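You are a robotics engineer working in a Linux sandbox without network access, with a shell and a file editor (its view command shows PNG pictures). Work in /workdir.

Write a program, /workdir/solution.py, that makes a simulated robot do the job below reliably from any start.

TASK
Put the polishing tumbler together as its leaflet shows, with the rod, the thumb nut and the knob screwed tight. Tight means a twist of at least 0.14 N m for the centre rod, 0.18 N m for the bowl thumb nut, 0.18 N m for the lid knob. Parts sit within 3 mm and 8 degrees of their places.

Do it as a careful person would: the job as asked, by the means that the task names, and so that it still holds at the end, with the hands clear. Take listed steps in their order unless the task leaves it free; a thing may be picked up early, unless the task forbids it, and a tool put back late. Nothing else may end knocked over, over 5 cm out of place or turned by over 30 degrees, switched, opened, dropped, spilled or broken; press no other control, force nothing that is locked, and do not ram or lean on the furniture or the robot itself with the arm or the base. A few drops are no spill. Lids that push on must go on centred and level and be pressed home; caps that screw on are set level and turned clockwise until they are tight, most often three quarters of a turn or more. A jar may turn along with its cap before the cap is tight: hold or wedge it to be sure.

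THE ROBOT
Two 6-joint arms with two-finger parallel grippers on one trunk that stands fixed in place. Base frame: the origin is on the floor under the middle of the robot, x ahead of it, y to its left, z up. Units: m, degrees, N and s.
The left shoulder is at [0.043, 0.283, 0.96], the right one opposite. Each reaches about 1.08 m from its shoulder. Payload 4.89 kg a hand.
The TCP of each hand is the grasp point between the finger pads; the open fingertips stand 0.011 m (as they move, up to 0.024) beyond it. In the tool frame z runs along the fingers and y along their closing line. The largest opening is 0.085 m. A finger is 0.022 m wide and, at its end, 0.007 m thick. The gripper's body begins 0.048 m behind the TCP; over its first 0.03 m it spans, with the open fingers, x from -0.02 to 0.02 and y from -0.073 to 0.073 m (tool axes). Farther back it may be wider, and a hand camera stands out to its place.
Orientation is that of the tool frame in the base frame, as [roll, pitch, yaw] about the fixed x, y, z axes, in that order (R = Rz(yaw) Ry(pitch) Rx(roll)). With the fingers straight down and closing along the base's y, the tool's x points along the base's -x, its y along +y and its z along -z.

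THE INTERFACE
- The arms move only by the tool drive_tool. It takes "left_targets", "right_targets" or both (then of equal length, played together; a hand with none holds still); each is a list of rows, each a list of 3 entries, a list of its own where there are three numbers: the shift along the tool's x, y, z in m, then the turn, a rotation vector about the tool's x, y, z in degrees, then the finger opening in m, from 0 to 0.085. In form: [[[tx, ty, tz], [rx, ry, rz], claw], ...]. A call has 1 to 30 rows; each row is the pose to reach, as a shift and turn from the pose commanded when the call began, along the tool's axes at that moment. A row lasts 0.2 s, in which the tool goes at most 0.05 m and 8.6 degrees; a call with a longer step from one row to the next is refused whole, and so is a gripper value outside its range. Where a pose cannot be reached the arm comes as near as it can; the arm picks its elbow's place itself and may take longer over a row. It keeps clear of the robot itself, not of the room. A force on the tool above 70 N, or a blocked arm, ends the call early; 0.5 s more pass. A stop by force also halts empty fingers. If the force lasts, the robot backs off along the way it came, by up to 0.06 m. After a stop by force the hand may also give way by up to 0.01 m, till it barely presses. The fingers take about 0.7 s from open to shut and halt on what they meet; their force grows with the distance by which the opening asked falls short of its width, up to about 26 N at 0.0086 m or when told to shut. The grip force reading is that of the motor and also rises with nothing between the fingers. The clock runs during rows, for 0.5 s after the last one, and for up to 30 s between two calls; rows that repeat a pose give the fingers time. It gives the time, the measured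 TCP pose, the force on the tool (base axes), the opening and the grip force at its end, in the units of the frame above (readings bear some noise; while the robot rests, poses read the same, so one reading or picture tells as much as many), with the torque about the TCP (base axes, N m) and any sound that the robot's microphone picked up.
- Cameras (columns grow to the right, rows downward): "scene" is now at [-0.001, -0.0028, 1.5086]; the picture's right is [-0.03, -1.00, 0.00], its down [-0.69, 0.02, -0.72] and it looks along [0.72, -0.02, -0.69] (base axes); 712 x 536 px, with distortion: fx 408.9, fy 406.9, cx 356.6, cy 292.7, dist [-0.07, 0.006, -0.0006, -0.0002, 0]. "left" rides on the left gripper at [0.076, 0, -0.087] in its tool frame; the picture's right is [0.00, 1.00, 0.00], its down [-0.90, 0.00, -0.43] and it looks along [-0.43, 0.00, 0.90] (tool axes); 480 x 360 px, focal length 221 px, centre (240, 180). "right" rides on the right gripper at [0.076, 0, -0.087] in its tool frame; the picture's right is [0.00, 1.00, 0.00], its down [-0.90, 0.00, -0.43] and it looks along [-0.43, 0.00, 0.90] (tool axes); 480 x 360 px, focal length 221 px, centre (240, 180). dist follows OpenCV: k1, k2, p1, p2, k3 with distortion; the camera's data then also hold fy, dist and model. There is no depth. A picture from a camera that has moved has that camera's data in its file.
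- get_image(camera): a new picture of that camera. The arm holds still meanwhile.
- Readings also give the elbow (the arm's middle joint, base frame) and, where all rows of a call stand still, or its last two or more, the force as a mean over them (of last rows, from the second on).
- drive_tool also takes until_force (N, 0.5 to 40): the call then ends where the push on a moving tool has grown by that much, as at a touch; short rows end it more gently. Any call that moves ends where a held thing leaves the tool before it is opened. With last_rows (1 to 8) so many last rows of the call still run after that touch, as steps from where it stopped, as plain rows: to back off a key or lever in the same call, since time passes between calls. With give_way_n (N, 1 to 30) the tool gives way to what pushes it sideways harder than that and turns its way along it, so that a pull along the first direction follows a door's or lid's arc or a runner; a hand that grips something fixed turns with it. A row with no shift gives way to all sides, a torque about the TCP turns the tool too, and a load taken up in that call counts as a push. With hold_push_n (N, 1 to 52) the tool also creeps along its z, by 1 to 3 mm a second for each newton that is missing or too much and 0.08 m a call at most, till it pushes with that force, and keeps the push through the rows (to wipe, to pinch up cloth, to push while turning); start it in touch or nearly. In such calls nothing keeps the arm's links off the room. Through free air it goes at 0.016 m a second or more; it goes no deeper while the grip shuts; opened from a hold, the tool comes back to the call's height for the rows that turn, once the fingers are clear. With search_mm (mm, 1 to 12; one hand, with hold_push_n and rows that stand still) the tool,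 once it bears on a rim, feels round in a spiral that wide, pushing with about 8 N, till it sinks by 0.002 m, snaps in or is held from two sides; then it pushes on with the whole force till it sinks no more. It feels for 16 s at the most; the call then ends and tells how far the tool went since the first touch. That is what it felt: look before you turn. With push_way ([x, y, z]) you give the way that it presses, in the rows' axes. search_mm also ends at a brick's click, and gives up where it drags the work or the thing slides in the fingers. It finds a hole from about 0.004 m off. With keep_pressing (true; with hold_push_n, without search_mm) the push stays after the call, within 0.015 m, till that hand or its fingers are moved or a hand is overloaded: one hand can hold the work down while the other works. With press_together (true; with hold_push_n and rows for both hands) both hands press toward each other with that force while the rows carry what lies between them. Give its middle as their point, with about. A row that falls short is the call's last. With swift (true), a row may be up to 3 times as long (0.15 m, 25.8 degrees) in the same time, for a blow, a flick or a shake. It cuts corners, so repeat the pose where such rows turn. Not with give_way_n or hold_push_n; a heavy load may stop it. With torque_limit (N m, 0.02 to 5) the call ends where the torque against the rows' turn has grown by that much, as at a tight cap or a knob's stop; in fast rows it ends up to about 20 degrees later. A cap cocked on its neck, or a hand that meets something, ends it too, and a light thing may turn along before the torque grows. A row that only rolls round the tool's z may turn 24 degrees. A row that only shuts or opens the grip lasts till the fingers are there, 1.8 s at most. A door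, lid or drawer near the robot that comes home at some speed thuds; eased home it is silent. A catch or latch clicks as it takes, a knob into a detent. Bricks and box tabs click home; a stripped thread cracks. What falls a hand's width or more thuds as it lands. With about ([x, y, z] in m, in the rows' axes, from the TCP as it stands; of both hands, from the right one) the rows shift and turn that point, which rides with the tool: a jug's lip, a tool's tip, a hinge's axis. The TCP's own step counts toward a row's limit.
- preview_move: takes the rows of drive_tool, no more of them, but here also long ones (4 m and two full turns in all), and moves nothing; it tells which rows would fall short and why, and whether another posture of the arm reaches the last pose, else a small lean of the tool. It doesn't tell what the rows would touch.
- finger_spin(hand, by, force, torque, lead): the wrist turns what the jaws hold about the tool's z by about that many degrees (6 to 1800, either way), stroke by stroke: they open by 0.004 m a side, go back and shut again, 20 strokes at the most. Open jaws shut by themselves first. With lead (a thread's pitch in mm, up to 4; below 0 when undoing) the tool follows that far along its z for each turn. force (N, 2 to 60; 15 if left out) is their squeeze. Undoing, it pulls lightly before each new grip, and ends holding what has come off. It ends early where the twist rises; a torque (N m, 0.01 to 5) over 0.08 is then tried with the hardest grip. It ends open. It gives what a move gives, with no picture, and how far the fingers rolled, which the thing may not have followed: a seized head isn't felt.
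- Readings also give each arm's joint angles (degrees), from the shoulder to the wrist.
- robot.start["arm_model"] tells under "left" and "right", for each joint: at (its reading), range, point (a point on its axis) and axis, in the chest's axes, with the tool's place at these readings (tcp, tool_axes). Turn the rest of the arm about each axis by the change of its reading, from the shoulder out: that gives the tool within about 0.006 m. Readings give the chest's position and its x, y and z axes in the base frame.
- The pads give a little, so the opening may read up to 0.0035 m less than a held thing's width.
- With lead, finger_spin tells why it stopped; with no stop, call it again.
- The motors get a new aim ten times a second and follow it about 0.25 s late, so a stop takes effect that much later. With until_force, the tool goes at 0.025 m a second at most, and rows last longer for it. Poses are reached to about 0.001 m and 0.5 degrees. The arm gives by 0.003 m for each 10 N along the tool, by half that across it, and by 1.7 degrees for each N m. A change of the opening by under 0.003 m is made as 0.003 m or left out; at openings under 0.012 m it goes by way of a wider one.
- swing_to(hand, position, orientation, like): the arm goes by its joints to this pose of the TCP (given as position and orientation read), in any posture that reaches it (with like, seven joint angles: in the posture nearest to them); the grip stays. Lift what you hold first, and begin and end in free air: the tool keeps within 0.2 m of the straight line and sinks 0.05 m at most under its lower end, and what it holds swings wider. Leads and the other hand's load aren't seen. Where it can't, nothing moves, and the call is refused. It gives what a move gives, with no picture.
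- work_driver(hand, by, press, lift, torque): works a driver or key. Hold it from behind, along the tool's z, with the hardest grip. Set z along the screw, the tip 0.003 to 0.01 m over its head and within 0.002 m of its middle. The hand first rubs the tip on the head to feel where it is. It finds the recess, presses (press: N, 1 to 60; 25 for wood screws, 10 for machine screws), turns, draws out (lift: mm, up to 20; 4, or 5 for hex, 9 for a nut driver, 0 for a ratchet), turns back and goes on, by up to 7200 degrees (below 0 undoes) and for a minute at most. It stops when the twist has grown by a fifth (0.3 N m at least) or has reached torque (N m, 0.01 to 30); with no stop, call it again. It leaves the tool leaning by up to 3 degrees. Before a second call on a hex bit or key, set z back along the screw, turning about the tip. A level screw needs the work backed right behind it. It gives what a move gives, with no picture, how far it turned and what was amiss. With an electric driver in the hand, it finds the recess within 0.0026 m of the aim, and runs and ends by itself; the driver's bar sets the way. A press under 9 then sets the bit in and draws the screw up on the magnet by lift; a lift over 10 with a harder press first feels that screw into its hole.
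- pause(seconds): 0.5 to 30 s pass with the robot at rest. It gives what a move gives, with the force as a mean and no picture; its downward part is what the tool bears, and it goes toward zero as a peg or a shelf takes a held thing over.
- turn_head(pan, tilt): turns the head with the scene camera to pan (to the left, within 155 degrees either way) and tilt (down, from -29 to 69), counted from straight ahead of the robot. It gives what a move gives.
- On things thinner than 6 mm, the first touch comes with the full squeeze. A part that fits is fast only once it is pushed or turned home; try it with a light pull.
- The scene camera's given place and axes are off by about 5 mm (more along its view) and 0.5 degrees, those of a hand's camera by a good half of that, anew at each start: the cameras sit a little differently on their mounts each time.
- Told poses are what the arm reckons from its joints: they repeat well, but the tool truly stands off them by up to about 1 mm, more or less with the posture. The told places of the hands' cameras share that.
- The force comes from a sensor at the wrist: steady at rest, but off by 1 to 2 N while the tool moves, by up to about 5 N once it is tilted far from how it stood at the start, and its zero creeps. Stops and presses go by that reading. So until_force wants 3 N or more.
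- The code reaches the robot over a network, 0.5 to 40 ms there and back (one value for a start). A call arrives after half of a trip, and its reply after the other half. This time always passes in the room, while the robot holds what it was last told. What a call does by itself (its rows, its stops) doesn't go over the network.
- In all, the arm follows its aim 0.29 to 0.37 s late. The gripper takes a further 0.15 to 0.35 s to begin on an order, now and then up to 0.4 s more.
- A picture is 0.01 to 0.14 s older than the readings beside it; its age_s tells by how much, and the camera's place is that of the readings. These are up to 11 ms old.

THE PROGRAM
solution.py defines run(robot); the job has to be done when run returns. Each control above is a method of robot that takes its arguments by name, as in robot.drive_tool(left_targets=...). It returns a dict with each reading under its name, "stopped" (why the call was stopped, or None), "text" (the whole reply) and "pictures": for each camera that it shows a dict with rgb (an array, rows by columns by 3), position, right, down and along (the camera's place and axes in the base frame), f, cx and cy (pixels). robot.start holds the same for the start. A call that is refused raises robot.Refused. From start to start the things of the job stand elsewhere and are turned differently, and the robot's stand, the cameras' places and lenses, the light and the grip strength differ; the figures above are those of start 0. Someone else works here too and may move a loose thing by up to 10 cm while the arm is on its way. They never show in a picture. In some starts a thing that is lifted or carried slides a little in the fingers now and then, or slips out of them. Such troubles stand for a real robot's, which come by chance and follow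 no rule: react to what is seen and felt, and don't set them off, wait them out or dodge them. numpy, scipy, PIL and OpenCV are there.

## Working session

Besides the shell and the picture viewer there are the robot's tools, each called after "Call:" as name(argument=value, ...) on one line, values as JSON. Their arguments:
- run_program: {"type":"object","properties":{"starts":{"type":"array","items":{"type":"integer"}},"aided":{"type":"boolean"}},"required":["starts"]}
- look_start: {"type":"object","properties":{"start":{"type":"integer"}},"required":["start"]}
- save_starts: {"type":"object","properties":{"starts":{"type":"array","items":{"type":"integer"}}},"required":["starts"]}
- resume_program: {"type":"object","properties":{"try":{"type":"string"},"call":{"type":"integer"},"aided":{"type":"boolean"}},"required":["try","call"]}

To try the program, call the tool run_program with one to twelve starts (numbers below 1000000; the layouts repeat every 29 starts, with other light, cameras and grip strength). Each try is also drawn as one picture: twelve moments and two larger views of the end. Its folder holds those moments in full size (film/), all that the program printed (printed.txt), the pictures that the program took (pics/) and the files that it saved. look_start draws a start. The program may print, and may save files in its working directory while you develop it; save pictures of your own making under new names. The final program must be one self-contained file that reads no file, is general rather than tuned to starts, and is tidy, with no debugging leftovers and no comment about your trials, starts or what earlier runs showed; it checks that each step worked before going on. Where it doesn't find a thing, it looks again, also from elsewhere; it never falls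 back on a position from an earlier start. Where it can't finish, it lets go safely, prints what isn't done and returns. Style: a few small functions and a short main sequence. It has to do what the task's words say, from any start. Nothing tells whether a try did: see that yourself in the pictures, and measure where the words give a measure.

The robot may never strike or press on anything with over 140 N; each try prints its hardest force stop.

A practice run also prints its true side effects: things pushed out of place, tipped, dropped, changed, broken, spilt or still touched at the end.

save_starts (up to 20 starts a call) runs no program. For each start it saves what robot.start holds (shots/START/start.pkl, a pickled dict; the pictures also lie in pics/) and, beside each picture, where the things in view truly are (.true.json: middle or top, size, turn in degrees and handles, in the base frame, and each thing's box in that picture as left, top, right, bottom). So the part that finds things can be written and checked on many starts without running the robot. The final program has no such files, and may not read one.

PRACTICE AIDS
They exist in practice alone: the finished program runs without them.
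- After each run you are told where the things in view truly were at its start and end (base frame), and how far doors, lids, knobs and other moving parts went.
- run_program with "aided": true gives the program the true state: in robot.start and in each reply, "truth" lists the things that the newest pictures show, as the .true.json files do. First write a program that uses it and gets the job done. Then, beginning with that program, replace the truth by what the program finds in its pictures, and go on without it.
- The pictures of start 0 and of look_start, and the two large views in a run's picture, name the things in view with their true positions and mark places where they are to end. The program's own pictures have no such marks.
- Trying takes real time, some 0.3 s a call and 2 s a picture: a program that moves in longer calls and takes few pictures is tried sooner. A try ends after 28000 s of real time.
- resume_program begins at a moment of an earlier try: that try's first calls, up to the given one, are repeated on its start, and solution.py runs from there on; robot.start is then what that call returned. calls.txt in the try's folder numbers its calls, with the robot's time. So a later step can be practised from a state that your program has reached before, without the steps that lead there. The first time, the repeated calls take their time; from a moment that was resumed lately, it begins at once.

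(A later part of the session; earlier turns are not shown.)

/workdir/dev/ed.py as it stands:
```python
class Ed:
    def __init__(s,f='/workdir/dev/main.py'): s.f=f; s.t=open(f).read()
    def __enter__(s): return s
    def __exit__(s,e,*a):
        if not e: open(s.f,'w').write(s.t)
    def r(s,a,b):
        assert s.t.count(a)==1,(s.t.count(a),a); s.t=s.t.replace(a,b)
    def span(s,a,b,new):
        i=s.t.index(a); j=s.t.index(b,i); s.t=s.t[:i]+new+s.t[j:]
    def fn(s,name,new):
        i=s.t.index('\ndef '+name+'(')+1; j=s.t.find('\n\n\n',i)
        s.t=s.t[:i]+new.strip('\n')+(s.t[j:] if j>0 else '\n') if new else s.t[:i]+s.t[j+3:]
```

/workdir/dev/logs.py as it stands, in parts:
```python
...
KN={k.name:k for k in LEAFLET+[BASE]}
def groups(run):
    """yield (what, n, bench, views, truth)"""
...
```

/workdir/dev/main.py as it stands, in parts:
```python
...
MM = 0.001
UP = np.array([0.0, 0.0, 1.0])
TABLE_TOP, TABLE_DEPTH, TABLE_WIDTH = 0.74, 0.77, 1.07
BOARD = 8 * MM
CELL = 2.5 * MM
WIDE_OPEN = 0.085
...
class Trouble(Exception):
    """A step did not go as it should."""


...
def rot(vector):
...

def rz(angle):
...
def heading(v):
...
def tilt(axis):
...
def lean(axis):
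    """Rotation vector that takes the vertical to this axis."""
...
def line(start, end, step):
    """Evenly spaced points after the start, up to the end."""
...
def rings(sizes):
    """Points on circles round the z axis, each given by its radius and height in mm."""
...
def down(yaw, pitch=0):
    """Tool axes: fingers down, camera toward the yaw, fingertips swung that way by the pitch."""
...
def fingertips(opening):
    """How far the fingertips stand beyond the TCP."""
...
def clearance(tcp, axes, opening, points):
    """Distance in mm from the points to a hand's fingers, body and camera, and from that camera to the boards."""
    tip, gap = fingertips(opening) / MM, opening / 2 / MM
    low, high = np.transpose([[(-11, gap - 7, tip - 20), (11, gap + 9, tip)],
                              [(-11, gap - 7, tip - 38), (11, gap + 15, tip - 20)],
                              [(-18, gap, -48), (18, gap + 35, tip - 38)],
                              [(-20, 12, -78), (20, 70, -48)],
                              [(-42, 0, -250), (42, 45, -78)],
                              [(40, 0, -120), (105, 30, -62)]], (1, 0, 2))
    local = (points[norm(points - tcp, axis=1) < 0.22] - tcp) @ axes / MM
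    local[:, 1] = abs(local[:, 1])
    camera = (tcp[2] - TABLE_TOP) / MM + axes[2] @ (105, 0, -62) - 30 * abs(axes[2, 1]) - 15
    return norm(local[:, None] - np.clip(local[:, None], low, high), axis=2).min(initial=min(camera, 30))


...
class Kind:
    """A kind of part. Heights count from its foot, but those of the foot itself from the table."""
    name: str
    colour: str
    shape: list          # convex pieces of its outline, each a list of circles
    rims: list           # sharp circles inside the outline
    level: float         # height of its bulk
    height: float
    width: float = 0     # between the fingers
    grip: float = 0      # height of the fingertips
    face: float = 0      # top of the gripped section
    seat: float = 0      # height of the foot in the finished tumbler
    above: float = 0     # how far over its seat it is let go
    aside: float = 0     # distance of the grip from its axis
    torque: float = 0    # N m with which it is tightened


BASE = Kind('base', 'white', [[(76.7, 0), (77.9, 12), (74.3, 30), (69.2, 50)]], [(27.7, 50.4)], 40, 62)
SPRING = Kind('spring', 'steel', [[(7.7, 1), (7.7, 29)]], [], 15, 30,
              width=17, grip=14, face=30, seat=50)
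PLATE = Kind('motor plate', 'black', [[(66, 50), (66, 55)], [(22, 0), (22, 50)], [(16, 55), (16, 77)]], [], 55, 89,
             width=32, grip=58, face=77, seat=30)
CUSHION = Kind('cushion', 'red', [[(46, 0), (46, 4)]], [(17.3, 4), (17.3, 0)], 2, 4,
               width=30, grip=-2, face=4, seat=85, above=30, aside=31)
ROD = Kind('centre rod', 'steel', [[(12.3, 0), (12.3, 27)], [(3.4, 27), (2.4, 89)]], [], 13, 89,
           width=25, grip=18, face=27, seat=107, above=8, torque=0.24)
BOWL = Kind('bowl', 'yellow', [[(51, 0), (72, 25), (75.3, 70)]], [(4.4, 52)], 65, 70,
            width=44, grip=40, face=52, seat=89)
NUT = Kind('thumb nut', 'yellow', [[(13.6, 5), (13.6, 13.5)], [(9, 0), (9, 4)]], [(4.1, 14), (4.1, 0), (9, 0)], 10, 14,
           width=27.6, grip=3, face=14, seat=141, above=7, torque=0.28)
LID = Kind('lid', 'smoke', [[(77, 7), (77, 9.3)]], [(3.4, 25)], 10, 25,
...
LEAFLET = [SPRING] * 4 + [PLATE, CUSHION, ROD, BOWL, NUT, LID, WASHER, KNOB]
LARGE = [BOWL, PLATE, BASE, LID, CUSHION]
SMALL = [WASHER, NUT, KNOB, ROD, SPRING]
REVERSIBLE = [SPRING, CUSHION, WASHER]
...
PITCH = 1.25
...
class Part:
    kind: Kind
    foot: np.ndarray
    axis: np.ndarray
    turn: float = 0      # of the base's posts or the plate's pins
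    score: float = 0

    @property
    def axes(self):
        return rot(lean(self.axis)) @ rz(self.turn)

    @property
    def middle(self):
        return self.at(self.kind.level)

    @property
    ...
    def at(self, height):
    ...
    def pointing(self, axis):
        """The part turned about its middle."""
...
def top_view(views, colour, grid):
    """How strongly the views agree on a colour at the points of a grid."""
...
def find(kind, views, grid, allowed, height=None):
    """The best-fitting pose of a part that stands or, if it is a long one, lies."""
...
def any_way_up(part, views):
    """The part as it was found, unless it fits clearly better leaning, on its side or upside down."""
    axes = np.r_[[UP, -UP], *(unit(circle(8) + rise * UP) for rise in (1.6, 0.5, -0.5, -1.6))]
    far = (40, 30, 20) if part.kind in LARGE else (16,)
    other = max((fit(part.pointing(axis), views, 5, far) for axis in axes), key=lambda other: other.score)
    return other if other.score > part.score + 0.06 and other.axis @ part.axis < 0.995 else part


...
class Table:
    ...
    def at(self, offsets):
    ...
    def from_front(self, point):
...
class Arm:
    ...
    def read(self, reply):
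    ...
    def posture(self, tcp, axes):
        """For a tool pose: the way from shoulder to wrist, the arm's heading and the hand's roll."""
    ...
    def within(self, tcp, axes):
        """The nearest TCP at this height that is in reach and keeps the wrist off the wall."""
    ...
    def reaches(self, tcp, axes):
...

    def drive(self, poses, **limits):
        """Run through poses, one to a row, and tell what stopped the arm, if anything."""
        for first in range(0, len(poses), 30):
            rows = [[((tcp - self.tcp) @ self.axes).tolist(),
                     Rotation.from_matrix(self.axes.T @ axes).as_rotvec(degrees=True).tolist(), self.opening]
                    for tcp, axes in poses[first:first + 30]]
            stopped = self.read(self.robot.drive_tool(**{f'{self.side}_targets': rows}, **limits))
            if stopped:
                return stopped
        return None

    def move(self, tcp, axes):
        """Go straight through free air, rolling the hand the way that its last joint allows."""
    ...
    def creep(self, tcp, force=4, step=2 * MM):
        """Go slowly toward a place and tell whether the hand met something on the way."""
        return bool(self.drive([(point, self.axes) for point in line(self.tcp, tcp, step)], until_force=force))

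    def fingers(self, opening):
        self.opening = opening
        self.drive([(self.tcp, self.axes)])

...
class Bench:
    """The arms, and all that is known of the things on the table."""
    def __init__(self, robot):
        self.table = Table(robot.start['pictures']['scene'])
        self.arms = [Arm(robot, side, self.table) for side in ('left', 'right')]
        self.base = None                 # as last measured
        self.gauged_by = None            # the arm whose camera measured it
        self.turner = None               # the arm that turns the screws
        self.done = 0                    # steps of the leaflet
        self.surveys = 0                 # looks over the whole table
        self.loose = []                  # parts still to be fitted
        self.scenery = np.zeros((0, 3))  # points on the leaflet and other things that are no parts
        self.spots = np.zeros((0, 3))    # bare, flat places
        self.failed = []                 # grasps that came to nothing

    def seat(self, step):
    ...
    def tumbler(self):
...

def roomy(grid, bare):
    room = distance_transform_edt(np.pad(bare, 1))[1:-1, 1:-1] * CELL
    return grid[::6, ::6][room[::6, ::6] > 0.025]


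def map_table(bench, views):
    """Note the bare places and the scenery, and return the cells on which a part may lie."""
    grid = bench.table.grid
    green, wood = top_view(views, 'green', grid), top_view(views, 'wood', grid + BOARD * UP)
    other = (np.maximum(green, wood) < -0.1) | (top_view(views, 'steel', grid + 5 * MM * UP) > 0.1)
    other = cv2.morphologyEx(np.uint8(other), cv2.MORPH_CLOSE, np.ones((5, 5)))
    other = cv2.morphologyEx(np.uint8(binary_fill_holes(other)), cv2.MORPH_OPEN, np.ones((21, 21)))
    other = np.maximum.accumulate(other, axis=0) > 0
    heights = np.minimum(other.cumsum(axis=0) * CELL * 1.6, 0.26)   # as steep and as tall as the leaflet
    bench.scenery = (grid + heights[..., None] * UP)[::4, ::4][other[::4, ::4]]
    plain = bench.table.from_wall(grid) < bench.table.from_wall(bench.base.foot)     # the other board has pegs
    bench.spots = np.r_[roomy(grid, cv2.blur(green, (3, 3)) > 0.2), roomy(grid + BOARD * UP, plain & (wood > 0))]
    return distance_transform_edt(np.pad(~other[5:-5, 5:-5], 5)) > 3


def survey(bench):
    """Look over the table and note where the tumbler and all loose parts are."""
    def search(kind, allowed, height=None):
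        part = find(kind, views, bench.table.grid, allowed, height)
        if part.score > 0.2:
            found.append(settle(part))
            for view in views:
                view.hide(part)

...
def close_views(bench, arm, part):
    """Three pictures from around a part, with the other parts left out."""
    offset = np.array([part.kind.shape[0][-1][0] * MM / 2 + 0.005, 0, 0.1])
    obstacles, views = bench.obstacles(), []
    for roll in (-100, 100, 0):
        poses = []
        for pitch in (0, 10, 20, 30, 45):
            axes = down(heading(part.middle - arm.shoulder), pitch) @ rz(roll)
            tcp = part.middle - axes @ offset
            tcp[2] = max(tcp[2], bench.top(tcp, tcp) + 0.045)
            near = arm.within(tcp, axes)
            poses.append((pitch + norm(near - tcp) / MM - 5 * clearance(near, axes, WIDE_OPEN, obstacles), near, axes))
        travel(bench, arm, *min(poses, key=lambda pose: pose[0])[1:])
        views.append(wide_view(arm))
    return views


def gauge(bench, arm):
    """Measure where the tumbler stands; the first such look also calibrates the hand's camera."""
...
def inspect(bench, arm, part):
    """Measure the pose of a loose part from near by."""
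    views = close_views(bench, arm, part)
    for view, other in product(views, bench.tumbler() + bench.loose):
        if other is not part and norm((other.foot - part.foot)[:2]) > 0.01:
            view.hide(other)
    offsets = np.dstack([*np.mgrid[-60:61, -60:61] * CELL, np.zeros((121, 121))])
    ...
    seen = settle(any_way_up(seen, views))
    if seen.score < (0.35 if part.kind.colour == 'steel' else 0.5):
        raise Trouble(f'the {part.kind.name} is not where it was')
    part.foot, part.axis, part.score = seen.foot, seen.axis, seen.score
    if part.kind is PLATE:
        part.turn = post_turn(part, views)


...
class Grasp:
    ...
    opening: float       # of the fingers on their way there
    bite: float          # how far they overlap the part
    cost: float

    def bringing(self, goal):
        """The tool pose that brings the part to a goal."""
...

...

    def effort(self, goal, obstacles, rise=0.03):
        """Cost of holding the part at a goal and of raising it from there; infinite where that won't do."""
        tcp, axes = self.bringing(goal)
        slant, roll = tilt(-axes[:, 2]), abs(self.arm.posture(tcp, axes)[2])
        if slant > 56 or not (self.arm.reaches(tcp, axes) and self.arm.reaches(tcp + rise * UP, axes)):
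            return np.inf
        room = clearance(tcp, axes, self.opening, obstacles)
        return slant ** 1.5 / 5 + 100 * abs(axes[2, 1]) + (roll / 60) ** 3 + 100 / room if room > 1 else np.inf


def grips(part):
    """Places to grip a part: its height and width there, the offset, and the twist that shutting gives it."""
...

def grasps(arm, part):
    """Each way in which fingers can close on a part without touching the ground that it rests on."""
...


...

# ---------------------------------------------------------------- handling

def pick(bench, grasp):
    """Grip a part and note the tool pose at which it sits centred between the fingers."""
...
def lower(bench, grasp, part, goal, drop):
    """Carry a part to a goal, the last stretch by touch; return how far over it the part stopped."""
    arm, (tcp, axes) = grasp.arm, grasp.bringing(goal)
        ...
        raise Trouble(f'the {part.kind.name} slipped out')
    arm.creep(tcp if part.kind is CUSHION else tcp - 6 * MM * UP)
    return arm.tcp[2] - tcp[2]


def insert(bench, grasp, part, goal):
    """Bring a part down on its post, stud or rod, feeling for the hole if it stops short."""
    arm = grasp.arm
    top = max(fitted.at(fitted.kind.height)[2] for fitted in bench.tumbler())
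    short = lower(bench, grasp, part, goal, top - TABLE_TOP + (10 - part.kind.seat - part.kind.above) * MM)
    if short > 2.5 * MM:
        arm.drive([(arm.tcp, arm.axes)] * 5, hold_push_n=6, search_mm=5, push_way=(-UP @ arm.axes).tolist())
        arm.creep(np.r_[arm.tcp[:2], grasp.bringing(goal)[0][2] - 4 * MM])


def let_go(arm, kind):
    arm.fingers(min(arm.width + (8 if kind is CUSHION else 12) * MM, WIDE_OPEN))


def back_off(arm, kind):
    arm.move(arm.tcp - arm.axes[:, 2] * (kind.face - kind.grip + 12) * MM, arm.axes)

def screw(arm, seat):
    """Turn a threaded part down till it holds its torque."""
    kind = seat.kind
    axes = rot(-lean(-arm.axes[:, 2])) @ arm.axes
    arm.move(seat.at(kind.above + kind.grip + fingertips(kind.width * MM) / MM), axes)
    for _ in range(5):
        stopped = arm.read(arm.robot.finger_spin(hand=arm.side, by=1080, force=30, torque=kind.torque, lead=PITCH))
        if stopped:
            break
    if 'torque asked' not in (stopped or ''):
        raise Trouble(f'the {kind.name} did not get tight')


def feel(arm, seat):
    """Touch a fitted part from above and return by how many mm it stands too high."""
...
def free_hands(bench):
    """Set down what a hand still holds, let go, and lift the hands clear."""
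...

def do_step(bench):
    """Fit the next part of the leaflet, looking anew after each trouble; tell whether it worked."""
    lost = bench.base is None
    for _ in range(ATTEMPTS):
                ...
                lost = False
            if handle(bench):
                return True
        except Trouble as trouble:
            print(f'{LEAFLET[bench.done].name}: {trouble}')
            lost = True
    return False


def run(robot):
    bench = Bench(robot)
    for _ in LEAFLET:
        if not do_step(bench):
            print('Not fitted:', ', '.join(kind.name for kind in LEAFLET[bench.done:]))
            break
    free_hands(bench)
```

View /workdir/pics/m.png

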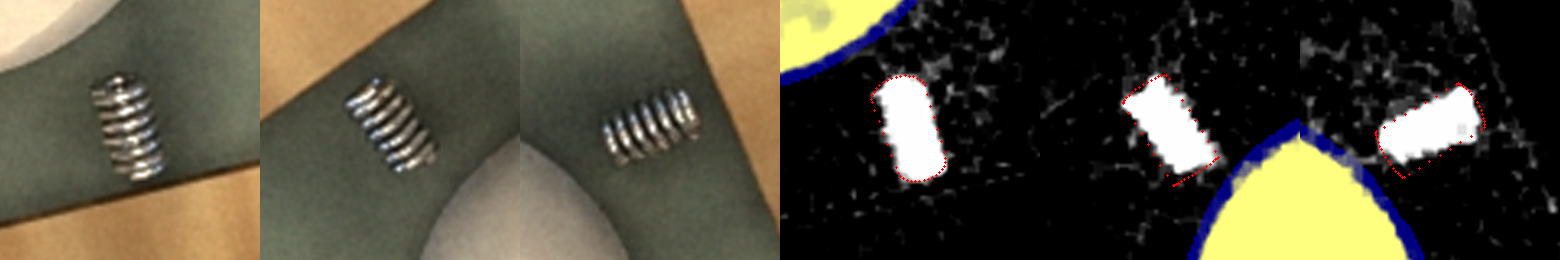

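```bash
cd /workdir/dev && cp main.py main_014.py && python3 - <<'EOF'
from ed import Ed
with Ed() as e:
    # clearance
    e.r("[(40, 0, -120), (105, 30, -62)]], (1, 0, 2))","[(40, 0, -125), (98, 30, -76)]], (1, 0, 2))")
    e.r("axes[2] @ (105, 0, -62) - 30 * abs(axes[2, 1]) - 15","axes[2] @ (76, 0, -87) - 30 * abs(axes[2, 1]) - 28")
    e.r("torque: float = 0    # N m with which it is tightened","torque: float = 0    # N m at which it counts as tight")
    e.r("torque=0.24","torque=0.14"); e.t=e.t.replace("torque=0.28","torque=0.18")
    e.r("""    return other if other.score > part.score + 0.06 and other.axis @ part.axis < 0.995 else part""",
        """    margin = 0.2 if part.kind is SPRING else 0.06
    return other if other.score > part.score + margin and other.axis @ part.axis < 0.995 else part""")
    e.r('''    def drive(self, poses, **limits):''','''    def room(self, tcp, axes, opening, points):
        """Distance in mm from the points to the hand and the three joints of the wrist."""
        wrist, yaw, _ = self.posture(tcp, axes)
        first = self.shoulder + wrist
        joints = [first, first + self.inward * 0.134 * rz(yaw)[:, 1], tcp - 0.242 * axes[:, 2]]
        return min(clearance(tcp, axes, opening, points), cdist(joints, points).min(initial=1) / MM - 65)

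    def drive(self, poses, **limits):''')
    e.span('''        """Go slowly toward a place and tell''','''
    def fingers(''','''        """Go slowly toward a place; tell whether something stops the hand twice at one point of the way."""
        last = np.inf
        while self.drive([(point, self.axes) for point in line(self.tcp, tcp, step)], until_force=force):
            if norm(self.tcp - last) < 1.5 * MM:
                return True
            last = self.tcp
        return False
''')
    e.r('''        self.spots = np.zeros((0, 3))    # bare, flat places
        self.failed = []                 # grasps that came to nothing
''','''        self.boards = np.zeros((0, 3))   # points on the boards near the part in hand
        self.spots = []                  # bare, flat places, each with its radius
        self.failed = []                 # grasps that came to nothing
        self.vain = []                   # places at which the next part was sought in vain
''')
    e.fn('roomy','''
def roomy(grid, bare):
    room = distance_transform_edt(np.pad(bare, 1))[1:-1:6, 1:-1:6] * CELL
    return list(zip(grid[::6, ::6][room > 0.025], room[room > 0.025]))
''')
    e.r("np.r_[roomy(grid, cv2.blur(green, (3, 3)) > 0.2), roomy(grid + BOARD * UP, plain & (wood > 0))]",
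        "roomy(grid, cv2.blur(green, (3, 3)) > 0.2) + roomy(grid + BOARD * UP, plain & (wood > 0))")
    e.r('''        part = find(kind, views, bench.table.grid, allowed, height)
        if part.score > 0.2:''','''        due = kind is LEAFLET[bench.done]
        for place in bench.vain if due and bench.surveys % 2 else ():
            allowed = allowed & (norm((bench.table.grid - place)[..., :2], axis=2) > 0.025)
        part = find(kind, views, bench.table.grid, allowed, height)
        if due and part.score < 0.45:
            part = any_way_up(part, views)
        if part.score > 0.2:''')
    e.r("axes = down(heading(part.middle - arm.shoulder), pitch) @ rz(roll)",
        "axes = down(heading(part.middle - arm.shoulder), pitch) @ rz(roll + 30 * np.sin(2 * bench.surveys - 2))")
    e.r("5 * clearance(near, axes, WIDE_OPEN, obstacles)","5 * arm.room(near, axes, WIDE_OPEN, obstacles)")
    e.r('''        raise Trouble(f'the {part.kind.name} is not where it was')
    part.foot, part.axis, part.score = seen.foot, seen.axis, seen.score
''','''        bench.vain.append(part.middle)
        raise Trouble(f'the {part.kind.name} is not where it was')
    part.foot, part.axis, part.score = seen.foot, seen.axis, seen.score
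    bench.boards = grid[::2, ::2][cv2.blur(top_view(views, 'wood', grid + BOARD * UP), (3, 3))[::2, ::2] > 0.3]
''')
    e.r('''    bite: float          # how far they overlap the part
''','''    bite: float          # how far they overlap the part
    firm: bool           # whether the part can be stood up in it
''')
    e.r("room = clearance(tcp, axes, self.opening, obstacles)","room = self.arm.room(tcp, axes, self.opening, obstacles)")
    e.span("def grasps(arm, part):","# ---------------------------------------------------------------- handling",'''def grasps(arm, part, boards):
    """Each way in which fingers can close on a part without touching the ground."""
    kind, floor, body = part.kind, part.bottom, part.place(rings(part.kind.shape[0]))
    if part.upright and floor > TABLE_TOP + BOARD + 4 * MM:     # on a stand
        floor -= 4 * MM
    pitches = range(-30, 31, 10) if part.upright or kind in LARGE else range(-180, 180, 9)
    for (height, width, aside, twist), spin in product(grips(part), range(0, 360, 15)):
        held = replace(part, axis=rz(twist) @ part.axis)
        held.foot = part.at(height) - height * MM * held.axis
        opening = (width + 12 + 0.6 * abs(twist)) * MM
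        for axes in rot(lean(held.axis)) @ down(heading(held.axis) + spin) @ rot(np.outer(pitches, (0, 1, 0))):
            if axes[2, 2] > -0.55 or abs(axes[2, 1]) > 0.6:
                continue
            aim, along = held.at(height) + aside * MM * axes[:, 1], held.axis @ axes
            tips = aim + np.outer((-1, 1), axes[:, 1]) * (opening / 2 + 5 * MM)
            ground = max(floor, TABLE_TOP + BOARD * (cdist(tips[:, :2], boards[:, :2]) < 0.015).any())
            spare = (tips[:, 2].min() - ground) / MM - 0.8
            beyond = min((spare - 11 * abs(axes[2, 0])) / -axes[2, 2], 7 + 0.2 * abs(twist))
            if along[2] < -0.5 and (part.upright or kind.colour != 'steel'):
                beyond = min(beyond, (height - kind.grip - 11 * abs(along[0])) / -along[2])
            bite = beyond + min(abs(kind.face - height), 8) * abs(along[2])
            tcp = aim + axes[:, 2] * (beyond * MM - fingertips(width * MM))
            if bite > 2.5 and beyond > -1 and (width == kind.width or clearance(tcp, axes, opening, body) > 2):
                firm = kind is not ROD or (twist == 0 and bite > 8)
                cost = height + 2 * abs(twist) + 60 / bite
                yield Grasp(arm, held, tcp, axes, width * MM, opening, bite * MM, firm, cost)


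def free_grasps(bench, arms, part):
    """The grasps of a part that these arms can make, the easiest first."""
    obstacles = bench.obstacles(part)
    options = [grasp for arm in arms for grasp in grasps(arm, part, bench.boards)]
    for grasp in options:
        grasp.cost += grasp.effort(grasp.part, obstacles) + 20 * (grasp.arm is not bench.gauged_by)
        grasp.cost += 150 * sum(norm(grasp.tcp - failed.tcp) < 0.015 and norm(grasp.axes - failed.axes) < 0.8
                                for failed in bench.failed)
    return sorted((grasp for grasp in options if grasp.cost < np.inf), key=lambda grasp: grasp.cost)


def easiest(options, places, obstacles, rise=0.03):
    """The grasp and the goal, among these, that take the least effort; None if none of them go together."""
    best, choice = np.inf, None
    for grasp, place in product(options, places):
        if grasp.cost < best and (grasp.firm or not place.upright):
            for spin in range(0, 360, 90 if place.kind is PLATE else 15):
                goal = replace(place, turn=place.turn + spin)
                total = grasp.cost + grasp.effort(goal, obstacles, rise)
                if total < best:
                    best, choice = total, (grasp, goal)
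    return choice


def way_to_seat(bench, part, options):
    """A grasp and a goal that bring a part straight to its seat, if it is due and lies well enough."""
    kind, seat = part.kind, bench.seat(bench.done)
    if kind is not seat.kind or (kind not in REVERSIBLE and tilt(part.axis) > (1 if kind is ROD else 70)):
        return None
    seat.foot = seat.at(kind.above)
    obstacles = bench.obstacles(part)
    return easiest([grasp for grasp in options if grasp.arm is bench.turner or not kind.torque],
                   [seat, seat.pointing(-UP)] if kind in REVERSIBLE else [seat],
                   obstacles[norm((obstacles - seat.foot)[:, :2], axis=1) > 0.025],
                   bench.top(seat.foot, seat.foot, part) + 0.01 - seat.foot[2])


def free_places(bench, part, obstacles):
    """Bare places, the handiest first, on which a part can stand, or lie so that it is easy to stand up."""
    kind, table, home = part.kind, bench.table, bench.base.foot
    arm = min(bench.arms, key=lambda arm: norm(arm.shoulder - home) + norm(arm.shoulder - part.foot))
    arm = bench.turner if kind.torque else arm
    spots = [spot for spot, radius in bench.spots if radius > 0.7 * kind.shape[0][-1][0] * MM
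             and arm.reaches(spot + 0.15 * UP, down(heading(spot - arm.shoulder)))]
    spots.sort(key=lambda spot: norm(spot - part.foot) + norm(spot - home) + norm(spot - arm.shoulder)
               - 10 * min(table.from_front(spot), 0.15))
    for swing in (None, 0, 45, -45, 90, -90, 135, -135, 180) if kind in SMALL else (None,):
        count = 0
        for spot in spots:
            place = Part(kind, spot, UP, part.turn)
            if swing is not None:
                place = Part(kind, spot + kind.width / 2 * MM * UP, rz(heading(arm.shoulder - spot) + swing)[:, 0])
            points, axes = place.points()[::3], down(heading(-place.axis), 45)
            if (count < 5 and table.from_front(points).min() > 0.02
                    and cdist(points[:, :2], obstacles[:, :2]).min() > 0.03
                    and (swing != 0 or arm.room(place.middle - 0.018 * axes[:, 2], axes, 0.04, obstacles) > 3)):
                count += 1
                yield place


def way_aside(bench, part, options):
    """A grasp and a goal that bring a part to a bare place."""
    obstacles = bench.obstacles(part)
    ways = (easiest(options, [place], obstacles) for place in free_places(bench, part, obstacles))
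    return next(filter(None, ways), None) if options else None


def plan(bench, arms, part):
    """A grasp and a goal for a part, and whether that goal is its seat; None if no hand gets at it."""
    options = free_grasps(bench, arms, part)
    direct = way_to_seat(bench, part, options)
    way = direct or way_aside(bench, part, options)
    return way and (*way, bool(direct))


def look_and_plan(bench, part):
    """Plan for a part after measuring it, and the tumbler, from the hand that is to take it."""
    for _ in bench.arms:
        draft = plan(bench, bench.arms, part)
        if not draft:
            return None
        arm = draft[0].arm
        if bench.gauged_by is not arm:
            gauge(bench, arm)
        if not part.felt:
            inspect(bench, arm, part)
        choice = plan(bench, [arm], part)
        if choice:
            return choice
    return None


def next_move(bench):
    """The part that is due and the plan for it; failing that, a part that hems it in."""
    kind = LEAFLET[bench.done]
    due = sorted((part for part in bench.loose if part.kind is kind),
                 key=lambda part: -part.felt - part.score * (1 + 0.3 * part.upright))
    near = [other for part in due for other in bench.loose if other not in due
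            and cdist(part.points()[:, :2], other.points()[:, :2]).min() < 0.03]
    for part in due + sorted(near, key=lambda part: -part.kind.height):
        choice = look_and_plan(bench, part)
        if choice:
            return part, *choice
    bench.vain += [part.middle for part in due]
    raise Trouble(f'no hand gets at the {kind.name}' if due else f'the {kind.name} is not to be seen')


''')
    e.r('''    score: float = 0

''','''    score: float = 0     # how well it fits the pictures
    felt: bool = False   # whether it is known by touch, as standing too high on its seat

''')
    e.fn('insert','''
def insert(bench, grasp, part, goal):
    """Bring a part down on its post, stud or rod, feeling for the hole; put it aside if it won't go home."""
    arm, home = grasp.arm, grasp.bringing(goal)[0][2]
    top = max(fitted.at(fitted.kind.height)[2] for fitted in bench.tumbler())
    lower(bench, grasp, part, goal, top - TABLE_TOP + (12 - part.kind.seat - part.kind.above) * MM)
    if arm.tcp[2] > home + 2.5 * MM:
        arm.drive([(arm.tcp, arm.axes)] * 5, hold_push_n=6, search_mm=5, push_way=(-UP @ arm.axes).tolist())
        arm.creep(np.r_[arm.tcp[:2], home - 6 * MM])
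    if abs(arm.tcp[2] - home) > 4.5 * MM:
        bench.failed.append(grasp)
        _, place = way_aside(bench, part, [grasp] * (part.kind in (SPRING, ROD))) or (grasp, grasp.part)
        put_down(bench, grasp, part, place)
        raise Trouble(f'the {part.kind.name} did not go home')
''')
    e.r('''the last stretch by touch; return how far over it the part stopped."""''','''the last stretch by touch."""''')
    e.r('''    arm.creep(tcp if part.kind is CUSHION else tcp - 6 * MM * UP)
    return arm.tcp[2] - tcp[2]
''','''    arm.creep(tcp if part.kind is CUSHION else tcp - 6 * MM * UP)


def put_down(bench, grasp, part, goal):
    lower(bench, grasp, part, goal, 0.02)
    let_go(grasp.arm, part.kind)
    part.foot, part.axis, part.turn, part.felt = goal.foot, goal.axis, goal.turn, False
    back_off(grasp.arm, part.kind)
''')
    e.fn('screw','''
def screw(arm, seat):
    """Turn a threaded part down till it stops the wrist twice, with as much torque to spare as the grip allows."""
    kind, stops = seat.kind, 0
    axes = rot(-lean(-arm.axes[:, 2])) @ arm.axes
    for index, spare in enumerate((1.4, 1.4, 1.4, 1.3, 1.25, 1.2, 1.15, 1.1, 1.1)):
        proud = max(kind.above - 2.6 * PITCH * index, 0.5)
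        arm.move(seat.at(proud + kind.grip + fingertips(kind.width * MM) / MM), axes)
        reply = arm.robot.finger_spin(hand=arm.side, by=1080, force=30, torque=kind.torque * spare, lead=PITCH)
        stops = stops + 1 if 'torque asked' in (arm.read(reply) or '') else 0
        if stops == 2:
            return True
    return False
''')
    e.fn('handle','''
def fit_in(bench, grasp, part, goal):
    """Seat the part in hand and screw it tight if it has a thread; tell whether it then feels right."""
    arm, kind, seat = grasp.arm, part.kind, bench.seat(bench.done)
    insert(bench, grasp, part, goal)
    let_go(arm, kind)
    tight = not kind.torque or screw(arm, seat)
    back_off(arm, kind)
    excess = feel(arm, seat)
    part.foot, part.axis, part.turn, part.felt = seat.at(excess), UP, seat.turn, True
    if excess < -2.5:
        raise Trouble(f'the {kind.name} is not on its seat')
    if excess < 2.5 and not tight:
        raise GiveUp(f'the {kind.name} does not get tight')
    return excess < 2.5


def handle(bench):
    """Move one part; tell whether that finished the step."""
    part, grasp, goal, final = next_move(bench)
    pick(bench, grasp)
    if not final:
        put_down(bench, grasp, part, goal)
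        return False
    if not fit_in(bench, grasp, part, goal):
        bench.failed.append(grasp)
        return False
    bench.loose.remove(part)
    bench.done, bench.vain, bench.failed = bench.done + 1, [], []
    if part.kind is PLATE or bench.done == LEAFLET.index(PLATE):
        bench.gauged_by = None
    return True
''')
    e.r('''    """A step did not go as it should."""
''','''    """A step did not go as it should, and is to be tried again."""


class GiveUp(Exception):
    """A step cannot be finished."""
''')
    e.span("def do_step(bench):","    lost = bench.base is None",'''def do_step(bench):
    """Fit the next part of the leaflet, looking anew after each trouble."""
''')
    e.r('''            if handle(bench):
                return True
''','''            if handle(bench):
                return
''')
    e.r('''            lost = True
    return False
''','''            lost = True
    raise GiveUp(f'the {LEAFLET[bench.done].name} could not be fitted')
''')
    e.fn('run','''
def run(robot):
    bench = Bench(robot)
    try:
        while bench.done < len(LEAFLET):
            do_step(bench)
    except (GiveUp, robot.Refused) as reason:
        print(f'Stopped: {reason}. Not done:', ', '.join(kind.name for kind in LEAFLET[bench.done:]))
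    try:
        free_hands(bench)
    except (Trouble, robot.Refused) as reason:
        print(f'The hands are not clear: {reason}')
''')
EOF
cat t13.py; grep "survey spring" ../runs/014_start29/printed.txt | tail -13 | cut -c1-100
```

```text
from logs import *
import time
class R: start=pickle.load(open('shots/0/start.pkl','rb'))
for s in map(int,sys.argv[1:]):
    b=Bench(R); b.table,foot,b.scenery,b.spots,L=pickle.load(open(f'dev/bench{s}.pkl','rb'))
    for a in b.arms: a.table=b.table
    b.base=Part(BASE,foot,UP); b.loose=[settle(Part(KN[n],f,a)) for n,f,a in L]; out=[]
    a=b.arms[1]; b.base.foot+=a.within(b.base.at(250),down(heading(b.base.foot-a.shoulder)))-b.base.at(250); b.gauged_by=b.turner=a
    for i,k in enumerate(LEAFLET):
        b.done=i; p=max([p for p in b.loose if p.kind is k],key=lambda p:p.upright+p.score); o=k.name[-4:]+'%d'%tilt(p.axis); t1=time.time()
        for _ in range(4):
            try: g,goal,final=plan(b,b.arms,p)
            except Trouble: o+=' NONE'; break
            o+=' %s%.0f>%.0f'%(g.arm.side[0],tilt(-g.axes[:,2]),tilt(-g.bringing(goal)[1][:,2]))+('(w%d o%d c%d)'%(g.width*1000,g.opening*1000,g.cost) if k is ROD else '')+'b%d'%(g.bite*1000)+('' if final else str((goal.foot*1000).astype(int)))
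            p.foot,p.axis=goal.foot,goal.axis; b.gauged_by=g.arm
            if final: break
        b.loose.remove(p); out.append(o+' %.0fs'%(time.time()-t1))
    print(s,' | '.join(out),flush=True)
[ 400 #189]   survey spring at [1276.5 -438.5   12.4] tilt 90 hd -150 turn 0.0 sc 0.30
[ 436 #207]   survey spring at [964.3 227.5   3.8] tilt 0 hd 0 turn 0.0 sc 0.43
[ 471 #225]   survey spring at [1121.7    6.4    3.5] tilt 0 hd 0 turn 0.0 sc 0.23
[ 506 #243]   survey spring at [1278.6 -439.8   12.4] tilt 90 hd -161 turn 0.0 sc 0.33
[ 542 #261]   survey spring at [964.6 228.5   7. ] tilt 0 hd 0 turn 0.0 sc 0.49
[ 577 #279]   survey spring at [979.6 244.7  12.7] tilt 90 hd -132 turn 0.0 sc 0.26
[ 612 #297]   survey spring at [1276.5 -438.    12.4] tilt 90 hd -150 turn 0.0 sc 0.48
[ 647 #315]   survey spring at [1277.5 -438.    12.1] tilt 90 hd -150 turn 0.0 sc 0.47
[ 681 #333]   survey spring at [958.6 221.4  12.8] tilt 90 hd 48 turn 0.0 sc 0.23
[ 716 #351]   survey spring at [1275.4 -438.7   12.9] tilt 90 hd -149 turn 0.0 sc 0.53
[ 750 #369]   survey spring at [1278.5 -439.3   12.3] tilt 90 hd -161 turn 0.0 sc 0.33
[ 785 #387]   survey spring at [964.7 228.2   7. ] tilt 0 hd 0 turn 0.0 sc 0.24
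[ 820 #405]   survey spring at [958.8 221.4  12.8] tilt 90 hd 54 turn 0.0 sc 0.47
```

```bash
cd /workdir/dev && python3 - <<'EOF'
from ed import Ed
with Ed() as e:
    e.fn('screw','''
def screw(arm, seat):
    """Turn a threaded part down till it stops the wrist twice, with as much torque to spare as the grip allows."""
    kind, last = seat.kind, None
    axes = rot(-lean(-arm.axes[:, 2])) @ arm.axes
    for index, spare in enumerate((1.4, 1.4, 1.4, 1.3, 1.25, 1.2, 1.15, 1.1, 1.05, 1.05)):
        proud = max(kind.above - 2.6 * PITCH * index, 0.5)
        arm.move(seat.at(proud + kind.grip + fingertips(kind.width * MM) / MM), axes)
        reply = arm.robot.finger_spin(hand=arm.side, by=1080, force=30, torque=kind.torque * spare, lead=PITCH)
        stopped = arm.read(reply)
        if stopped and stopped == last:
            return 'torque asked' in stopped
        last = stopped
    return False
''')
    e.r('''    if excess < 2.5 and not tight:
        raise GiveUp(f'the {kind.name} does not get tight')''','''    if kind.torque and not (tight and excess < 2.5):
        raise GiveUp(f'the {kind.name} does not screw down tight')''')
    e.r("    tight = not kind.torque or screw(arm, seat)\n","    tight = kind.torque and screw(arm, seat)\n")
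    e.r('''    return distance_transform_edt(np.pad(~other[5:-5, 5:-5], 5)) > 3
''','''    in_reach = np.any([norm(grid - arm.shoulder, axis=2) < 1.15 for arm in bench.arms], axis=0)
    return in_reach & (distance_transform_edt(np.pad(~other[2:-2, 2:-2], 2)) > 3)
''')
EOF
cat > t13.py <<'EOF'
# planner check from logged first surveys: t13.py kinds runs...
from logs import *
import time,os
def bench_of(run):
    what,name,n,load,T=next(groups(run)); b,V=load(); f=f'/workdir/dev/cache_{run}.pkl'
    if not os.path.exists(f):
        main.survey_views=lambda bench: V
        survey(b); g=b.table.grid
        boards=g[::2,::2][cv2.morphologyEx(np.uint8(top_view(V,'wood',g+BOARD*UP)>0.3),cv2.MORPH_CLOSE,np.ones((15,15)))[::2,::2]>0]
        pickle.dump((b.table,b.base.foot,b.scenery,b.spots,boards,[(p.kind.name,p.foot,p.axis,p.score) for p in b.loose]),open(f,'wb'))
    b.table,foot,b.scenery,b.spots,b.allboards,L=pickle.load(open(f,'rb'))
    for a in b.arms: a.table=b.table
    b.base=Part(BASE,foot,UP); b.loose=[Part(KN[n],f,a,0,s) for n,f,a,s in L]
    a=b.arms[1]; b.base.foot+=a.within(b.base.at(250),down(heading(b.base.foot-a.shoulder)))-b.base.at(250); b.gauged_by=b.turner=a
    return b
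def fake_inspect(b,arm,p): b.boards=b.allboards[norm((b.allboards-p.middle)[:,:2],axis=1)<0.15]
main.inspect=fake_inspect; main.gauge=lambda b,arm: setattr(b,'gauged_by',arm)
def play(b):
    o=''; t1=time.time()
    for _ in range(5):
        try: p,g,goal,final=next_move(b)
        except Trouble: o+=' NONE'; p=[p for p in b.loose if p.kind is LEAFLET[b.done]][0]; break
        o+=' %s%d:%s%.0f>%.0f'%(p.kind.name[-4:].strip(),tilt(p.axis),g.arm.side[0],tilt(-g.axes[:,2]),tilt(-g.bringing(goal)[1][:,2]))+('(w%d o%d c%d)'%(g.width*1000,g.opening*1000,g.cost) if p.kind is ROD else '')+'b%d'%(g.bite*1000)+('' if final else str((goal.foot*1000).astype(int)))
        p.foot,p.axis=goal.foot,goal.axis
        if final: break
    b.loose.remove(p); return o+' %.0fs'%(time.time()-t1)
if __name__=='__main__':
  for run in sys.argv[2:]:
    b=bench_of(run); out=[]
    for i,k in enumerate(LEAFLET):
        b.done=i
        if sys.argv[1]=='all' or any(w in k.name for w in sys.argv[1].split(',')): out.append(play(b))
        else: b.loose.remove([p for p in b.loose if p.kind is k][0])
    print(run[4:],' |'.join(out),flush=True)
EOF
rm -f bench*.pkl; export OMP_NUM_THREADS=1; A="014_start1 014_start4 014_start5 014_start10 014_start11 014_start12 010_start2 010_start8"; B="014_start6 014_start7 014_start9 014_start13 014_start15 014_start29 010_start3"; (timeout 560 python3 t13.py rod $A & timeout 560 python3 t13.py rod $B; wait)
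```

```text
start6  rod90:r15>2(w25 o37 c74)b5[725 -99 752] rod90:r36>54(w25 o37 c69)b11[ 725 -114  740] rod0:r0>0(w25 o37 c35)b8 4s
start1  rod90:r15>5(w25 o37 c69)b5[ 757 -138  752] rod90:r36>54(w25 o37 c72)b11[ 757 -168  740] rod0:r0>0(w25 o37 c36)b8 5s
start7  rod90:r0>4(w6 o18 c94)b7[760 -99 752] rod90:r36>54(w25 o37 c71)b11[745 -99 740] rod0:r0>0(w25 o37 c35)b8 4s
start4  rod90:r0>4(w25 o37 c31)b7[ 364 -724  760] rod90:r0>0(w25 o37 c29)b7[ 364 -724  760] rod90:r0>0(w25 o37 c29)b7[ 364 -724  760] rod90:r0>0(w25 o37 c29)b7[ 364 -724  760] rod90:r0>0(w25 o37 c29)b7[ 364 -724  760] 11s
start9  NONE 1s
start5  rod90:r27>28(w6 o33 c158)b11[ 880 -339  760] rod90:r45>45(w25 o37 c89)b11[ 835 -309  748] rod0:r0>0(w25 o37 c37)b8 4s
start13  rod95:r30>10(w6 o18 c152)b4[ 793 -171  752] rod90:r36>54(w25 o37 c68)b11[ 793 -171  740] rod0:r0>0(w25 o37 c35)b8 4s
start10  rod90:r0>7(w25 o37 c31)b7[679 -95 752] rod90:r36>54(w25 o37 c72)b11[ 770 -170  748] rod0:r0>0(w25 o37 c36)b8 5s
start15  rod94:r15>10(w25 o37 c75)b7[730 -84 752] rod90:r36>54(w25 o37 c72)b11[ 730 -114  740] rod0:r0>0(w25 o37 c36)b8 4s
start11  rod90:r18>24(w25 o37 c39)b7[ 940 -355  760] rod90:r0>0(w25 o37 c32)b7[ 940 -355  760] rod90:r0>0(w25 o37 c32)b7[ 940 -355  760] rod90:r0>0(w25 o37 c32)b7[ 940 -355  760] rod90:r0>0(w25 o37 c32)b7[ 940 -355  760] 8s
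start29  rod90:r18>18(w6 o48 c218)b2[780  68 752] rod90:r45>45(w25 o37 c98)b11[ 838 -172  748] rod0:r0>0(w25 o37 c37)b8 4s
start3  rod90:r23>18(w25 o37 c76)b5[ 955 -385  760] rod90:r36>54(w25 o37 c71)b11[ 835 -309  748] rod0:r0>0(w25 o37 c37)b8 3s
start12  rod90:r17>10(w25 o37 c76)b5[ 710 -165  752] rod90:r0>0(w25 o37 c32)b3[ 710 -165  752] rod90:r0>0(w25 o37 c32)b3[ 710 -165  752] rod90:r0>0(w25 o37 c32)b3[ 710 -165  752] rod90:r0>0(w25 o37 c32)b3[ 710 -165  752] 6s
start2  rod90:r0>3(w6 o18 c74)b7[ 236 -809  752] rod90:r0>1(w25 o37 c24)b7[ 226 -799  752] rod90:r0>0(w25 o37 c25)b7[ 226 -799  752] rod90:r0>0(w25 o37 c25)b7[ 226 -799  752] rod90:r0>0(w25 o37 c25)b7[ 226 -799  752] 6s
start8  rod90:r18>18(w25 o37 c63)b2[ 754 -135  752] rod90:r36>54(w25 o37 c68)b11[ 740 -135  740] rod0:r0>0(w25 o37 c35)b8 4s
```

```bash
cd /workdir/dev && python3 - <<'EOF'
from ed import Ed
with Ed() as e:
    e.span("def free_places(bench, part, obstacles):","def plan(bench, arms, part):",'''def free_places(bench, arm, part, obstacles, swing=None):
    """Some bare places near by on which a part can stand, or lie pointing by this swing away from the arm."""
    kind, table, places = part.kind, bench.table, []
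    spots = [spot for spot, radius in bench.spots if radius > 0.7 * kind.shape[0][-1][0] * MM
             and arm.reaches(spot + 0.15 * UP, down(heading(spot - arm.shoulder)))]
    spots.sort(key=lambda spot: sum(norm(spot - point) for point in (part.foot, bench.base.foot, arm.shoulder))
               - 10 * min(table.from_front(spot), 0.15))
    for spot in spots:
        place = Part(kind, spot, UP, part.turn)
        if swing is not None:
            place = Part(kind, spot + kind.width / 2 * MM * UP, rz(heading(arm.shoulder - spot) + swing)[:, 0])
        points = place.points()[::3]
        if (all(norm(place.foot - other.foot) > 0.04 for other in places) and table.from_front(points).min() > 0.02
                and cdist(points[:, :2], obstacles[:, :2]).min() > 0.03):
            places.append(place)
        if len(places) == 8:
            break
    return places


def way_aside(bench, part, options):
    """A grasp and a goal that stand a part on a bare place, or else lay it down so that it can be stood up."""
    if not options:
        return None
    obstacles = bench.obstacles(part)
    arm = min(bench.arms, key=lambda arm: norm(arm.shoulder - bench.base.foot) + norm(arm.shoulder - part.foot))
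    arm = bench.turner if part.kind.torque else arm
    stands = free_places(bench, arm, part, obstacles)
    way = easiest(options, stands, obstacles)
    if way or part.kind in LARGE:
        return way
    for swing in (0, 30, -30, 60, -60, 90, -90, 135, -135, 180):
        for place in free_places(bench, arm, part, obstacles, swing):
            way = easiest(options, [place], obstacles)
            if way and easiest(free_grasps(bench, [arm], place, obstacles), stands, obstacles):
                return way
    return None


''')
    e.r('''def free_grasps(bench, arms, part):
    """The grasps of a part that these arms can make, the easiest first."""
    obstacles = bench.obstacles(part)
''','''def free_grasps(bench, arms, part, obstacles):
    """The grasps of a part that these arms can make, the easiest first."""
''')
    e.r("options = free_grasps(bench, arms, part)\n","options = free_grasps(bench, arms, part, bench.obstacles(part))\n")
    e.r("# points on the boards near the part in hand","# points on the two boards")
    e.r('''    bench.boards = grid[::2, ::2][cv2.blur(top_view(views, 'wood', grid + BOARD * UP), (3, 3))[::2, ::2] > 0.3]
''','''    wood = cv2.blur(top_view(views, 'wood', grid + BOARD * UP), (3, 3))
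    elsewhere = abs(bench.boards - grid[60, 60]).max(axis=1) > 60 * CELL
    bench.boards = np.r_[bench.boards[elsewhere], grid[::3, ::3][wood[::3, ::3] > 0.3]]
''')
    e.r('''    plain = bench.table''','''    bench.boards = grid[::4, ::4][wood[::4, ::4] > 0.3]
    plain = bench.table''')
    e.r('''    pitches = range(-30, 31, 10) if''','''    boards = boards[norm(boards - part.middle, axis=1) < 0.15]
    pitches = range(-30, 31, 10) if''')
    e.r('''        slant, roll = tilt(-axes[:, 2]), abs(self.arm.posture(tcp, axes)[2])
''','''        slant = tilt(-axes[:, 2])
''')
    e.r('''        room = self.arm.room(tcp, axes, self.opening, obstacles)
''','''        room, roll = self.arm.room(tcp, axes, self.opening, obstacles), abs(self.arm.posture(tcp, axes)[2])
''')
with Ed('/workdir/dev/t13.py') as e:
    e.r("b.boards=b.allboards[norm((b.allboards-p.middle)[:,:2],axis=1)<0.15]","pass")
    e.r("b.spots,b.allboards,L","b.spots,b.boards,L")
EOF
export OMP_NUM_THREADS=1; python3 t14.py first 014_start9; A="014_start1 014_start4 014_start5 014_start10 014_start11 014_start12 010_start2 010_start8"; B="014_start6 014_start7 014_start9 014_start13 014_start15 014_start29 010_start3"; (timeout 560 python3 t13.py rod $A & timeout 560 python3 t13.py rod $B; wait)
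```

```text
014_start9 19 done 0 bowl 0.64/5 plate 0.77/4 lid 0.64/4 cushion 0.79/4 washer 0.88/5 nut 0.87/6 knob 0.72/5 rod 0.58/5 spring 0.64/4 spring 0.48/4 spring 0.55/6 spring 0.51/2 missing 0 7s
start1  rod90:r15>4(w25 o37 c69)b5[ 843 -394  760] rod90:r36>54(w25 o37 c81)b11[775  11 740] rod0:r0>0(w25 o37 c35)b8 8s
start6  rod90:r15>2(w25 o37 c74)b5[725 -99 752] rod90:r36>54(w25 o37 c69)b11[695   5 740] rod0:r0>0(w25 o37 c35)b8 9s
start7  rod90:r0>4(w6 o18 c94)b7[760 -99 752] rod90:r36>54(w25 o37 c71)b11[730  50 740] rod0:r0>0(w25 o37 c35)b8 5s
start9  NONE 0s
start4  rod90:r0>2(w25 o37 c31)b7[ 502 -905  752] rod90:r36>54(w25 o37 c73)b11[ 449 -852  748] rod0:r0>0(w25 o37 c35)b8 15s
start13  rod95:r30>10(w6 o18 c152)b4[ 793 -171  752] rod90:r36>54(w25 o37 c68)b11[735  23 740] rod0:r0>0(w25 o37 c35)b8 10s
start5  rod90:r31>30(w25 o37 c109)b4[ 835 -339  760] rod90:r36>54(w25 o37 c66)b11[760  65 740] rod0:r0>0(w25 o37 c35)b8 8s
start15  rod94:r15>9(w25 o37 c75)b7[ 925 -355  760] rod90:r36>54(w6 o18 c110)b11[700   5 740] rod0:r0>0(w25 o37 c35)b8 6s
start10  rod90:r0>1(w25 o37 c31)b7[ 784 -335  760] rod90:r36>54(w25 o37 c71)b11[ 725 -335  748] rod0:r0>0(w25 o37 c35)b8 8s
start29  rod90:r18>18(w6 o48 c218)b2[780  68 752] rod90:r45>45(w25 o37 c98)b11[719  -6 740] rod0:r0>0(w25 o37 c35)b8 9s
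start11  rod90:r18>19(w25 o37 c39)b7[700 -99 752] rod90:r36>54(w25 o37 c67)b11[715  65 740] rod0:r0>0(w25 o37 c35)b8 7s
start3  rod90:r23>19(w25 o37 c76)b5[ 910 -355  760] rod90:r36>54(w25 o37 c77)b11[760  65 740] rod0:r0>0(w25 o37 c36)b8 5s
start12  rod90:r17>11(w25 o37 c76)b5[ 815 -390  760] rod90:r36>54(w25 o37 c67)b11[ 710 -165  740] rod0:r0>0(w25 o37 c35)b8 7s
start2  rod90:r0>2(w6 o18 c74)b7[ 395 -820  760] rod90:r36>54(w25 o37 c118)b11[ 608 -692  740] rod0:r0>0(w25 o37 c35)b8 5s
start8  rod90:r18>18(w25 o37 c63)b2[ 754 -135  752] rod90:r36>54(w25 o37 c68)b11[710 -15 740] rod0:r0>0(w25 o37 c35)b8 10s
```

```bash
cd /workdir/dev && cat > t16.py <<'EOF'
from t13 import *
for run in sys.argv[1:]:
    b=bench_of(run); b.done=6; b.loose=[p for p in b.loose if p.kind in LEAFLET[6:]]
    rod=[p for p in b.loose if p.kind is ROD][0]; bowl=[p for p in b.loose if p.kind is BOWL][0]
    print(run,'rod',rod.foot*1000,heading(rod.axis),'bowl',bowl.foot*1000,'scenery dist',cdist(rod.points(),b.scenery).min()*1000,'bowl dist',cdist(rod.points()[:,:2],bowl.points()[:,:2]).min()*1000)
    for name,obs in (('all',b.obstacles(rod)),('no scenery',b.points(rod)),('no bowl',b.scenery)):
        O=free_grasps(b,b.arms[1:],rod,obs)
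        print('  ',name,len(O),[('t%d w%d o%d b%.1f c%d'%(tilt(-g.axes[:,2]),g.width*1000,g.opening*1000,g.bite*1000,g.cost)) for g in O[:2]])
EOF
OMP_NUM_THREADS=1 python3 t16.py 014_start9 014_start29 014_start13 010_start8
```

```text
014_start9 rod [1008.5 -384.3  749. ] -149.68694256149067 bowl [ 881.5 -242.6  744.6] scenery dist 91.26781573047876 bowl dist 99.18893876015652
   all 0 []
   no scenery 0 []
   no bowl 0 []
014_start29 rod [1090.3 -322.3  752.5] -125.17367825596844 bowl [ 930.6 -271.9  748. ] scenery dist 22.591885618714095 bowl dist 74.00154077080165
   all 2 ['t17 w6 o48 b2.8 c218', 't17 w6 o48 b2.8 c223']
   no scenery 2 ['t17 w6 o48 b2.8 c218', 't17 w6 o48 b2.8 c223']
   no bowl 4 ['t30 w25 o37 b4.5 c91', 't30 w25 o37 b4.5 c98']
014_start13 rod [1052.8 -382.7  754.8] -67.53328221619776 bowl [ 904.2 -301.6  753.8] scenery dist 43.52162437351934 bowl dist 86.6079200098466
   all 11 ['t26 w25 o37 b6.8 c104', 't30 w6 o18 b4.2 c152']
   no scenery 11 ['t26 w25 o37 b6.8 c104', 't30 w6 o18 b4.2 c152']
   no bowl 17 ['t26 w25 o37 b6.8 c85', 't26 w25 o37 b6.8 c90']
010_start8 rod [ 992.4 -380.5  752.5] -63.66700301378959 bowl [ 877.7 -281.2  748. ] scenery dist 131.8521147844872 bowl dist 72.04654752068654
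   all 85 ['t18 w25 o37 b2.8 c63', 't14 w6 o18 b7.0 c96']
   no scenery 85 ['t18 w25 o37 b2.8 c63', 't14 w6 o18 b7.0 c96']
   no bowl 118 ['t18 w25 o37 b2.8 c54', 't18 w25 o37 b2.8 c61']
```

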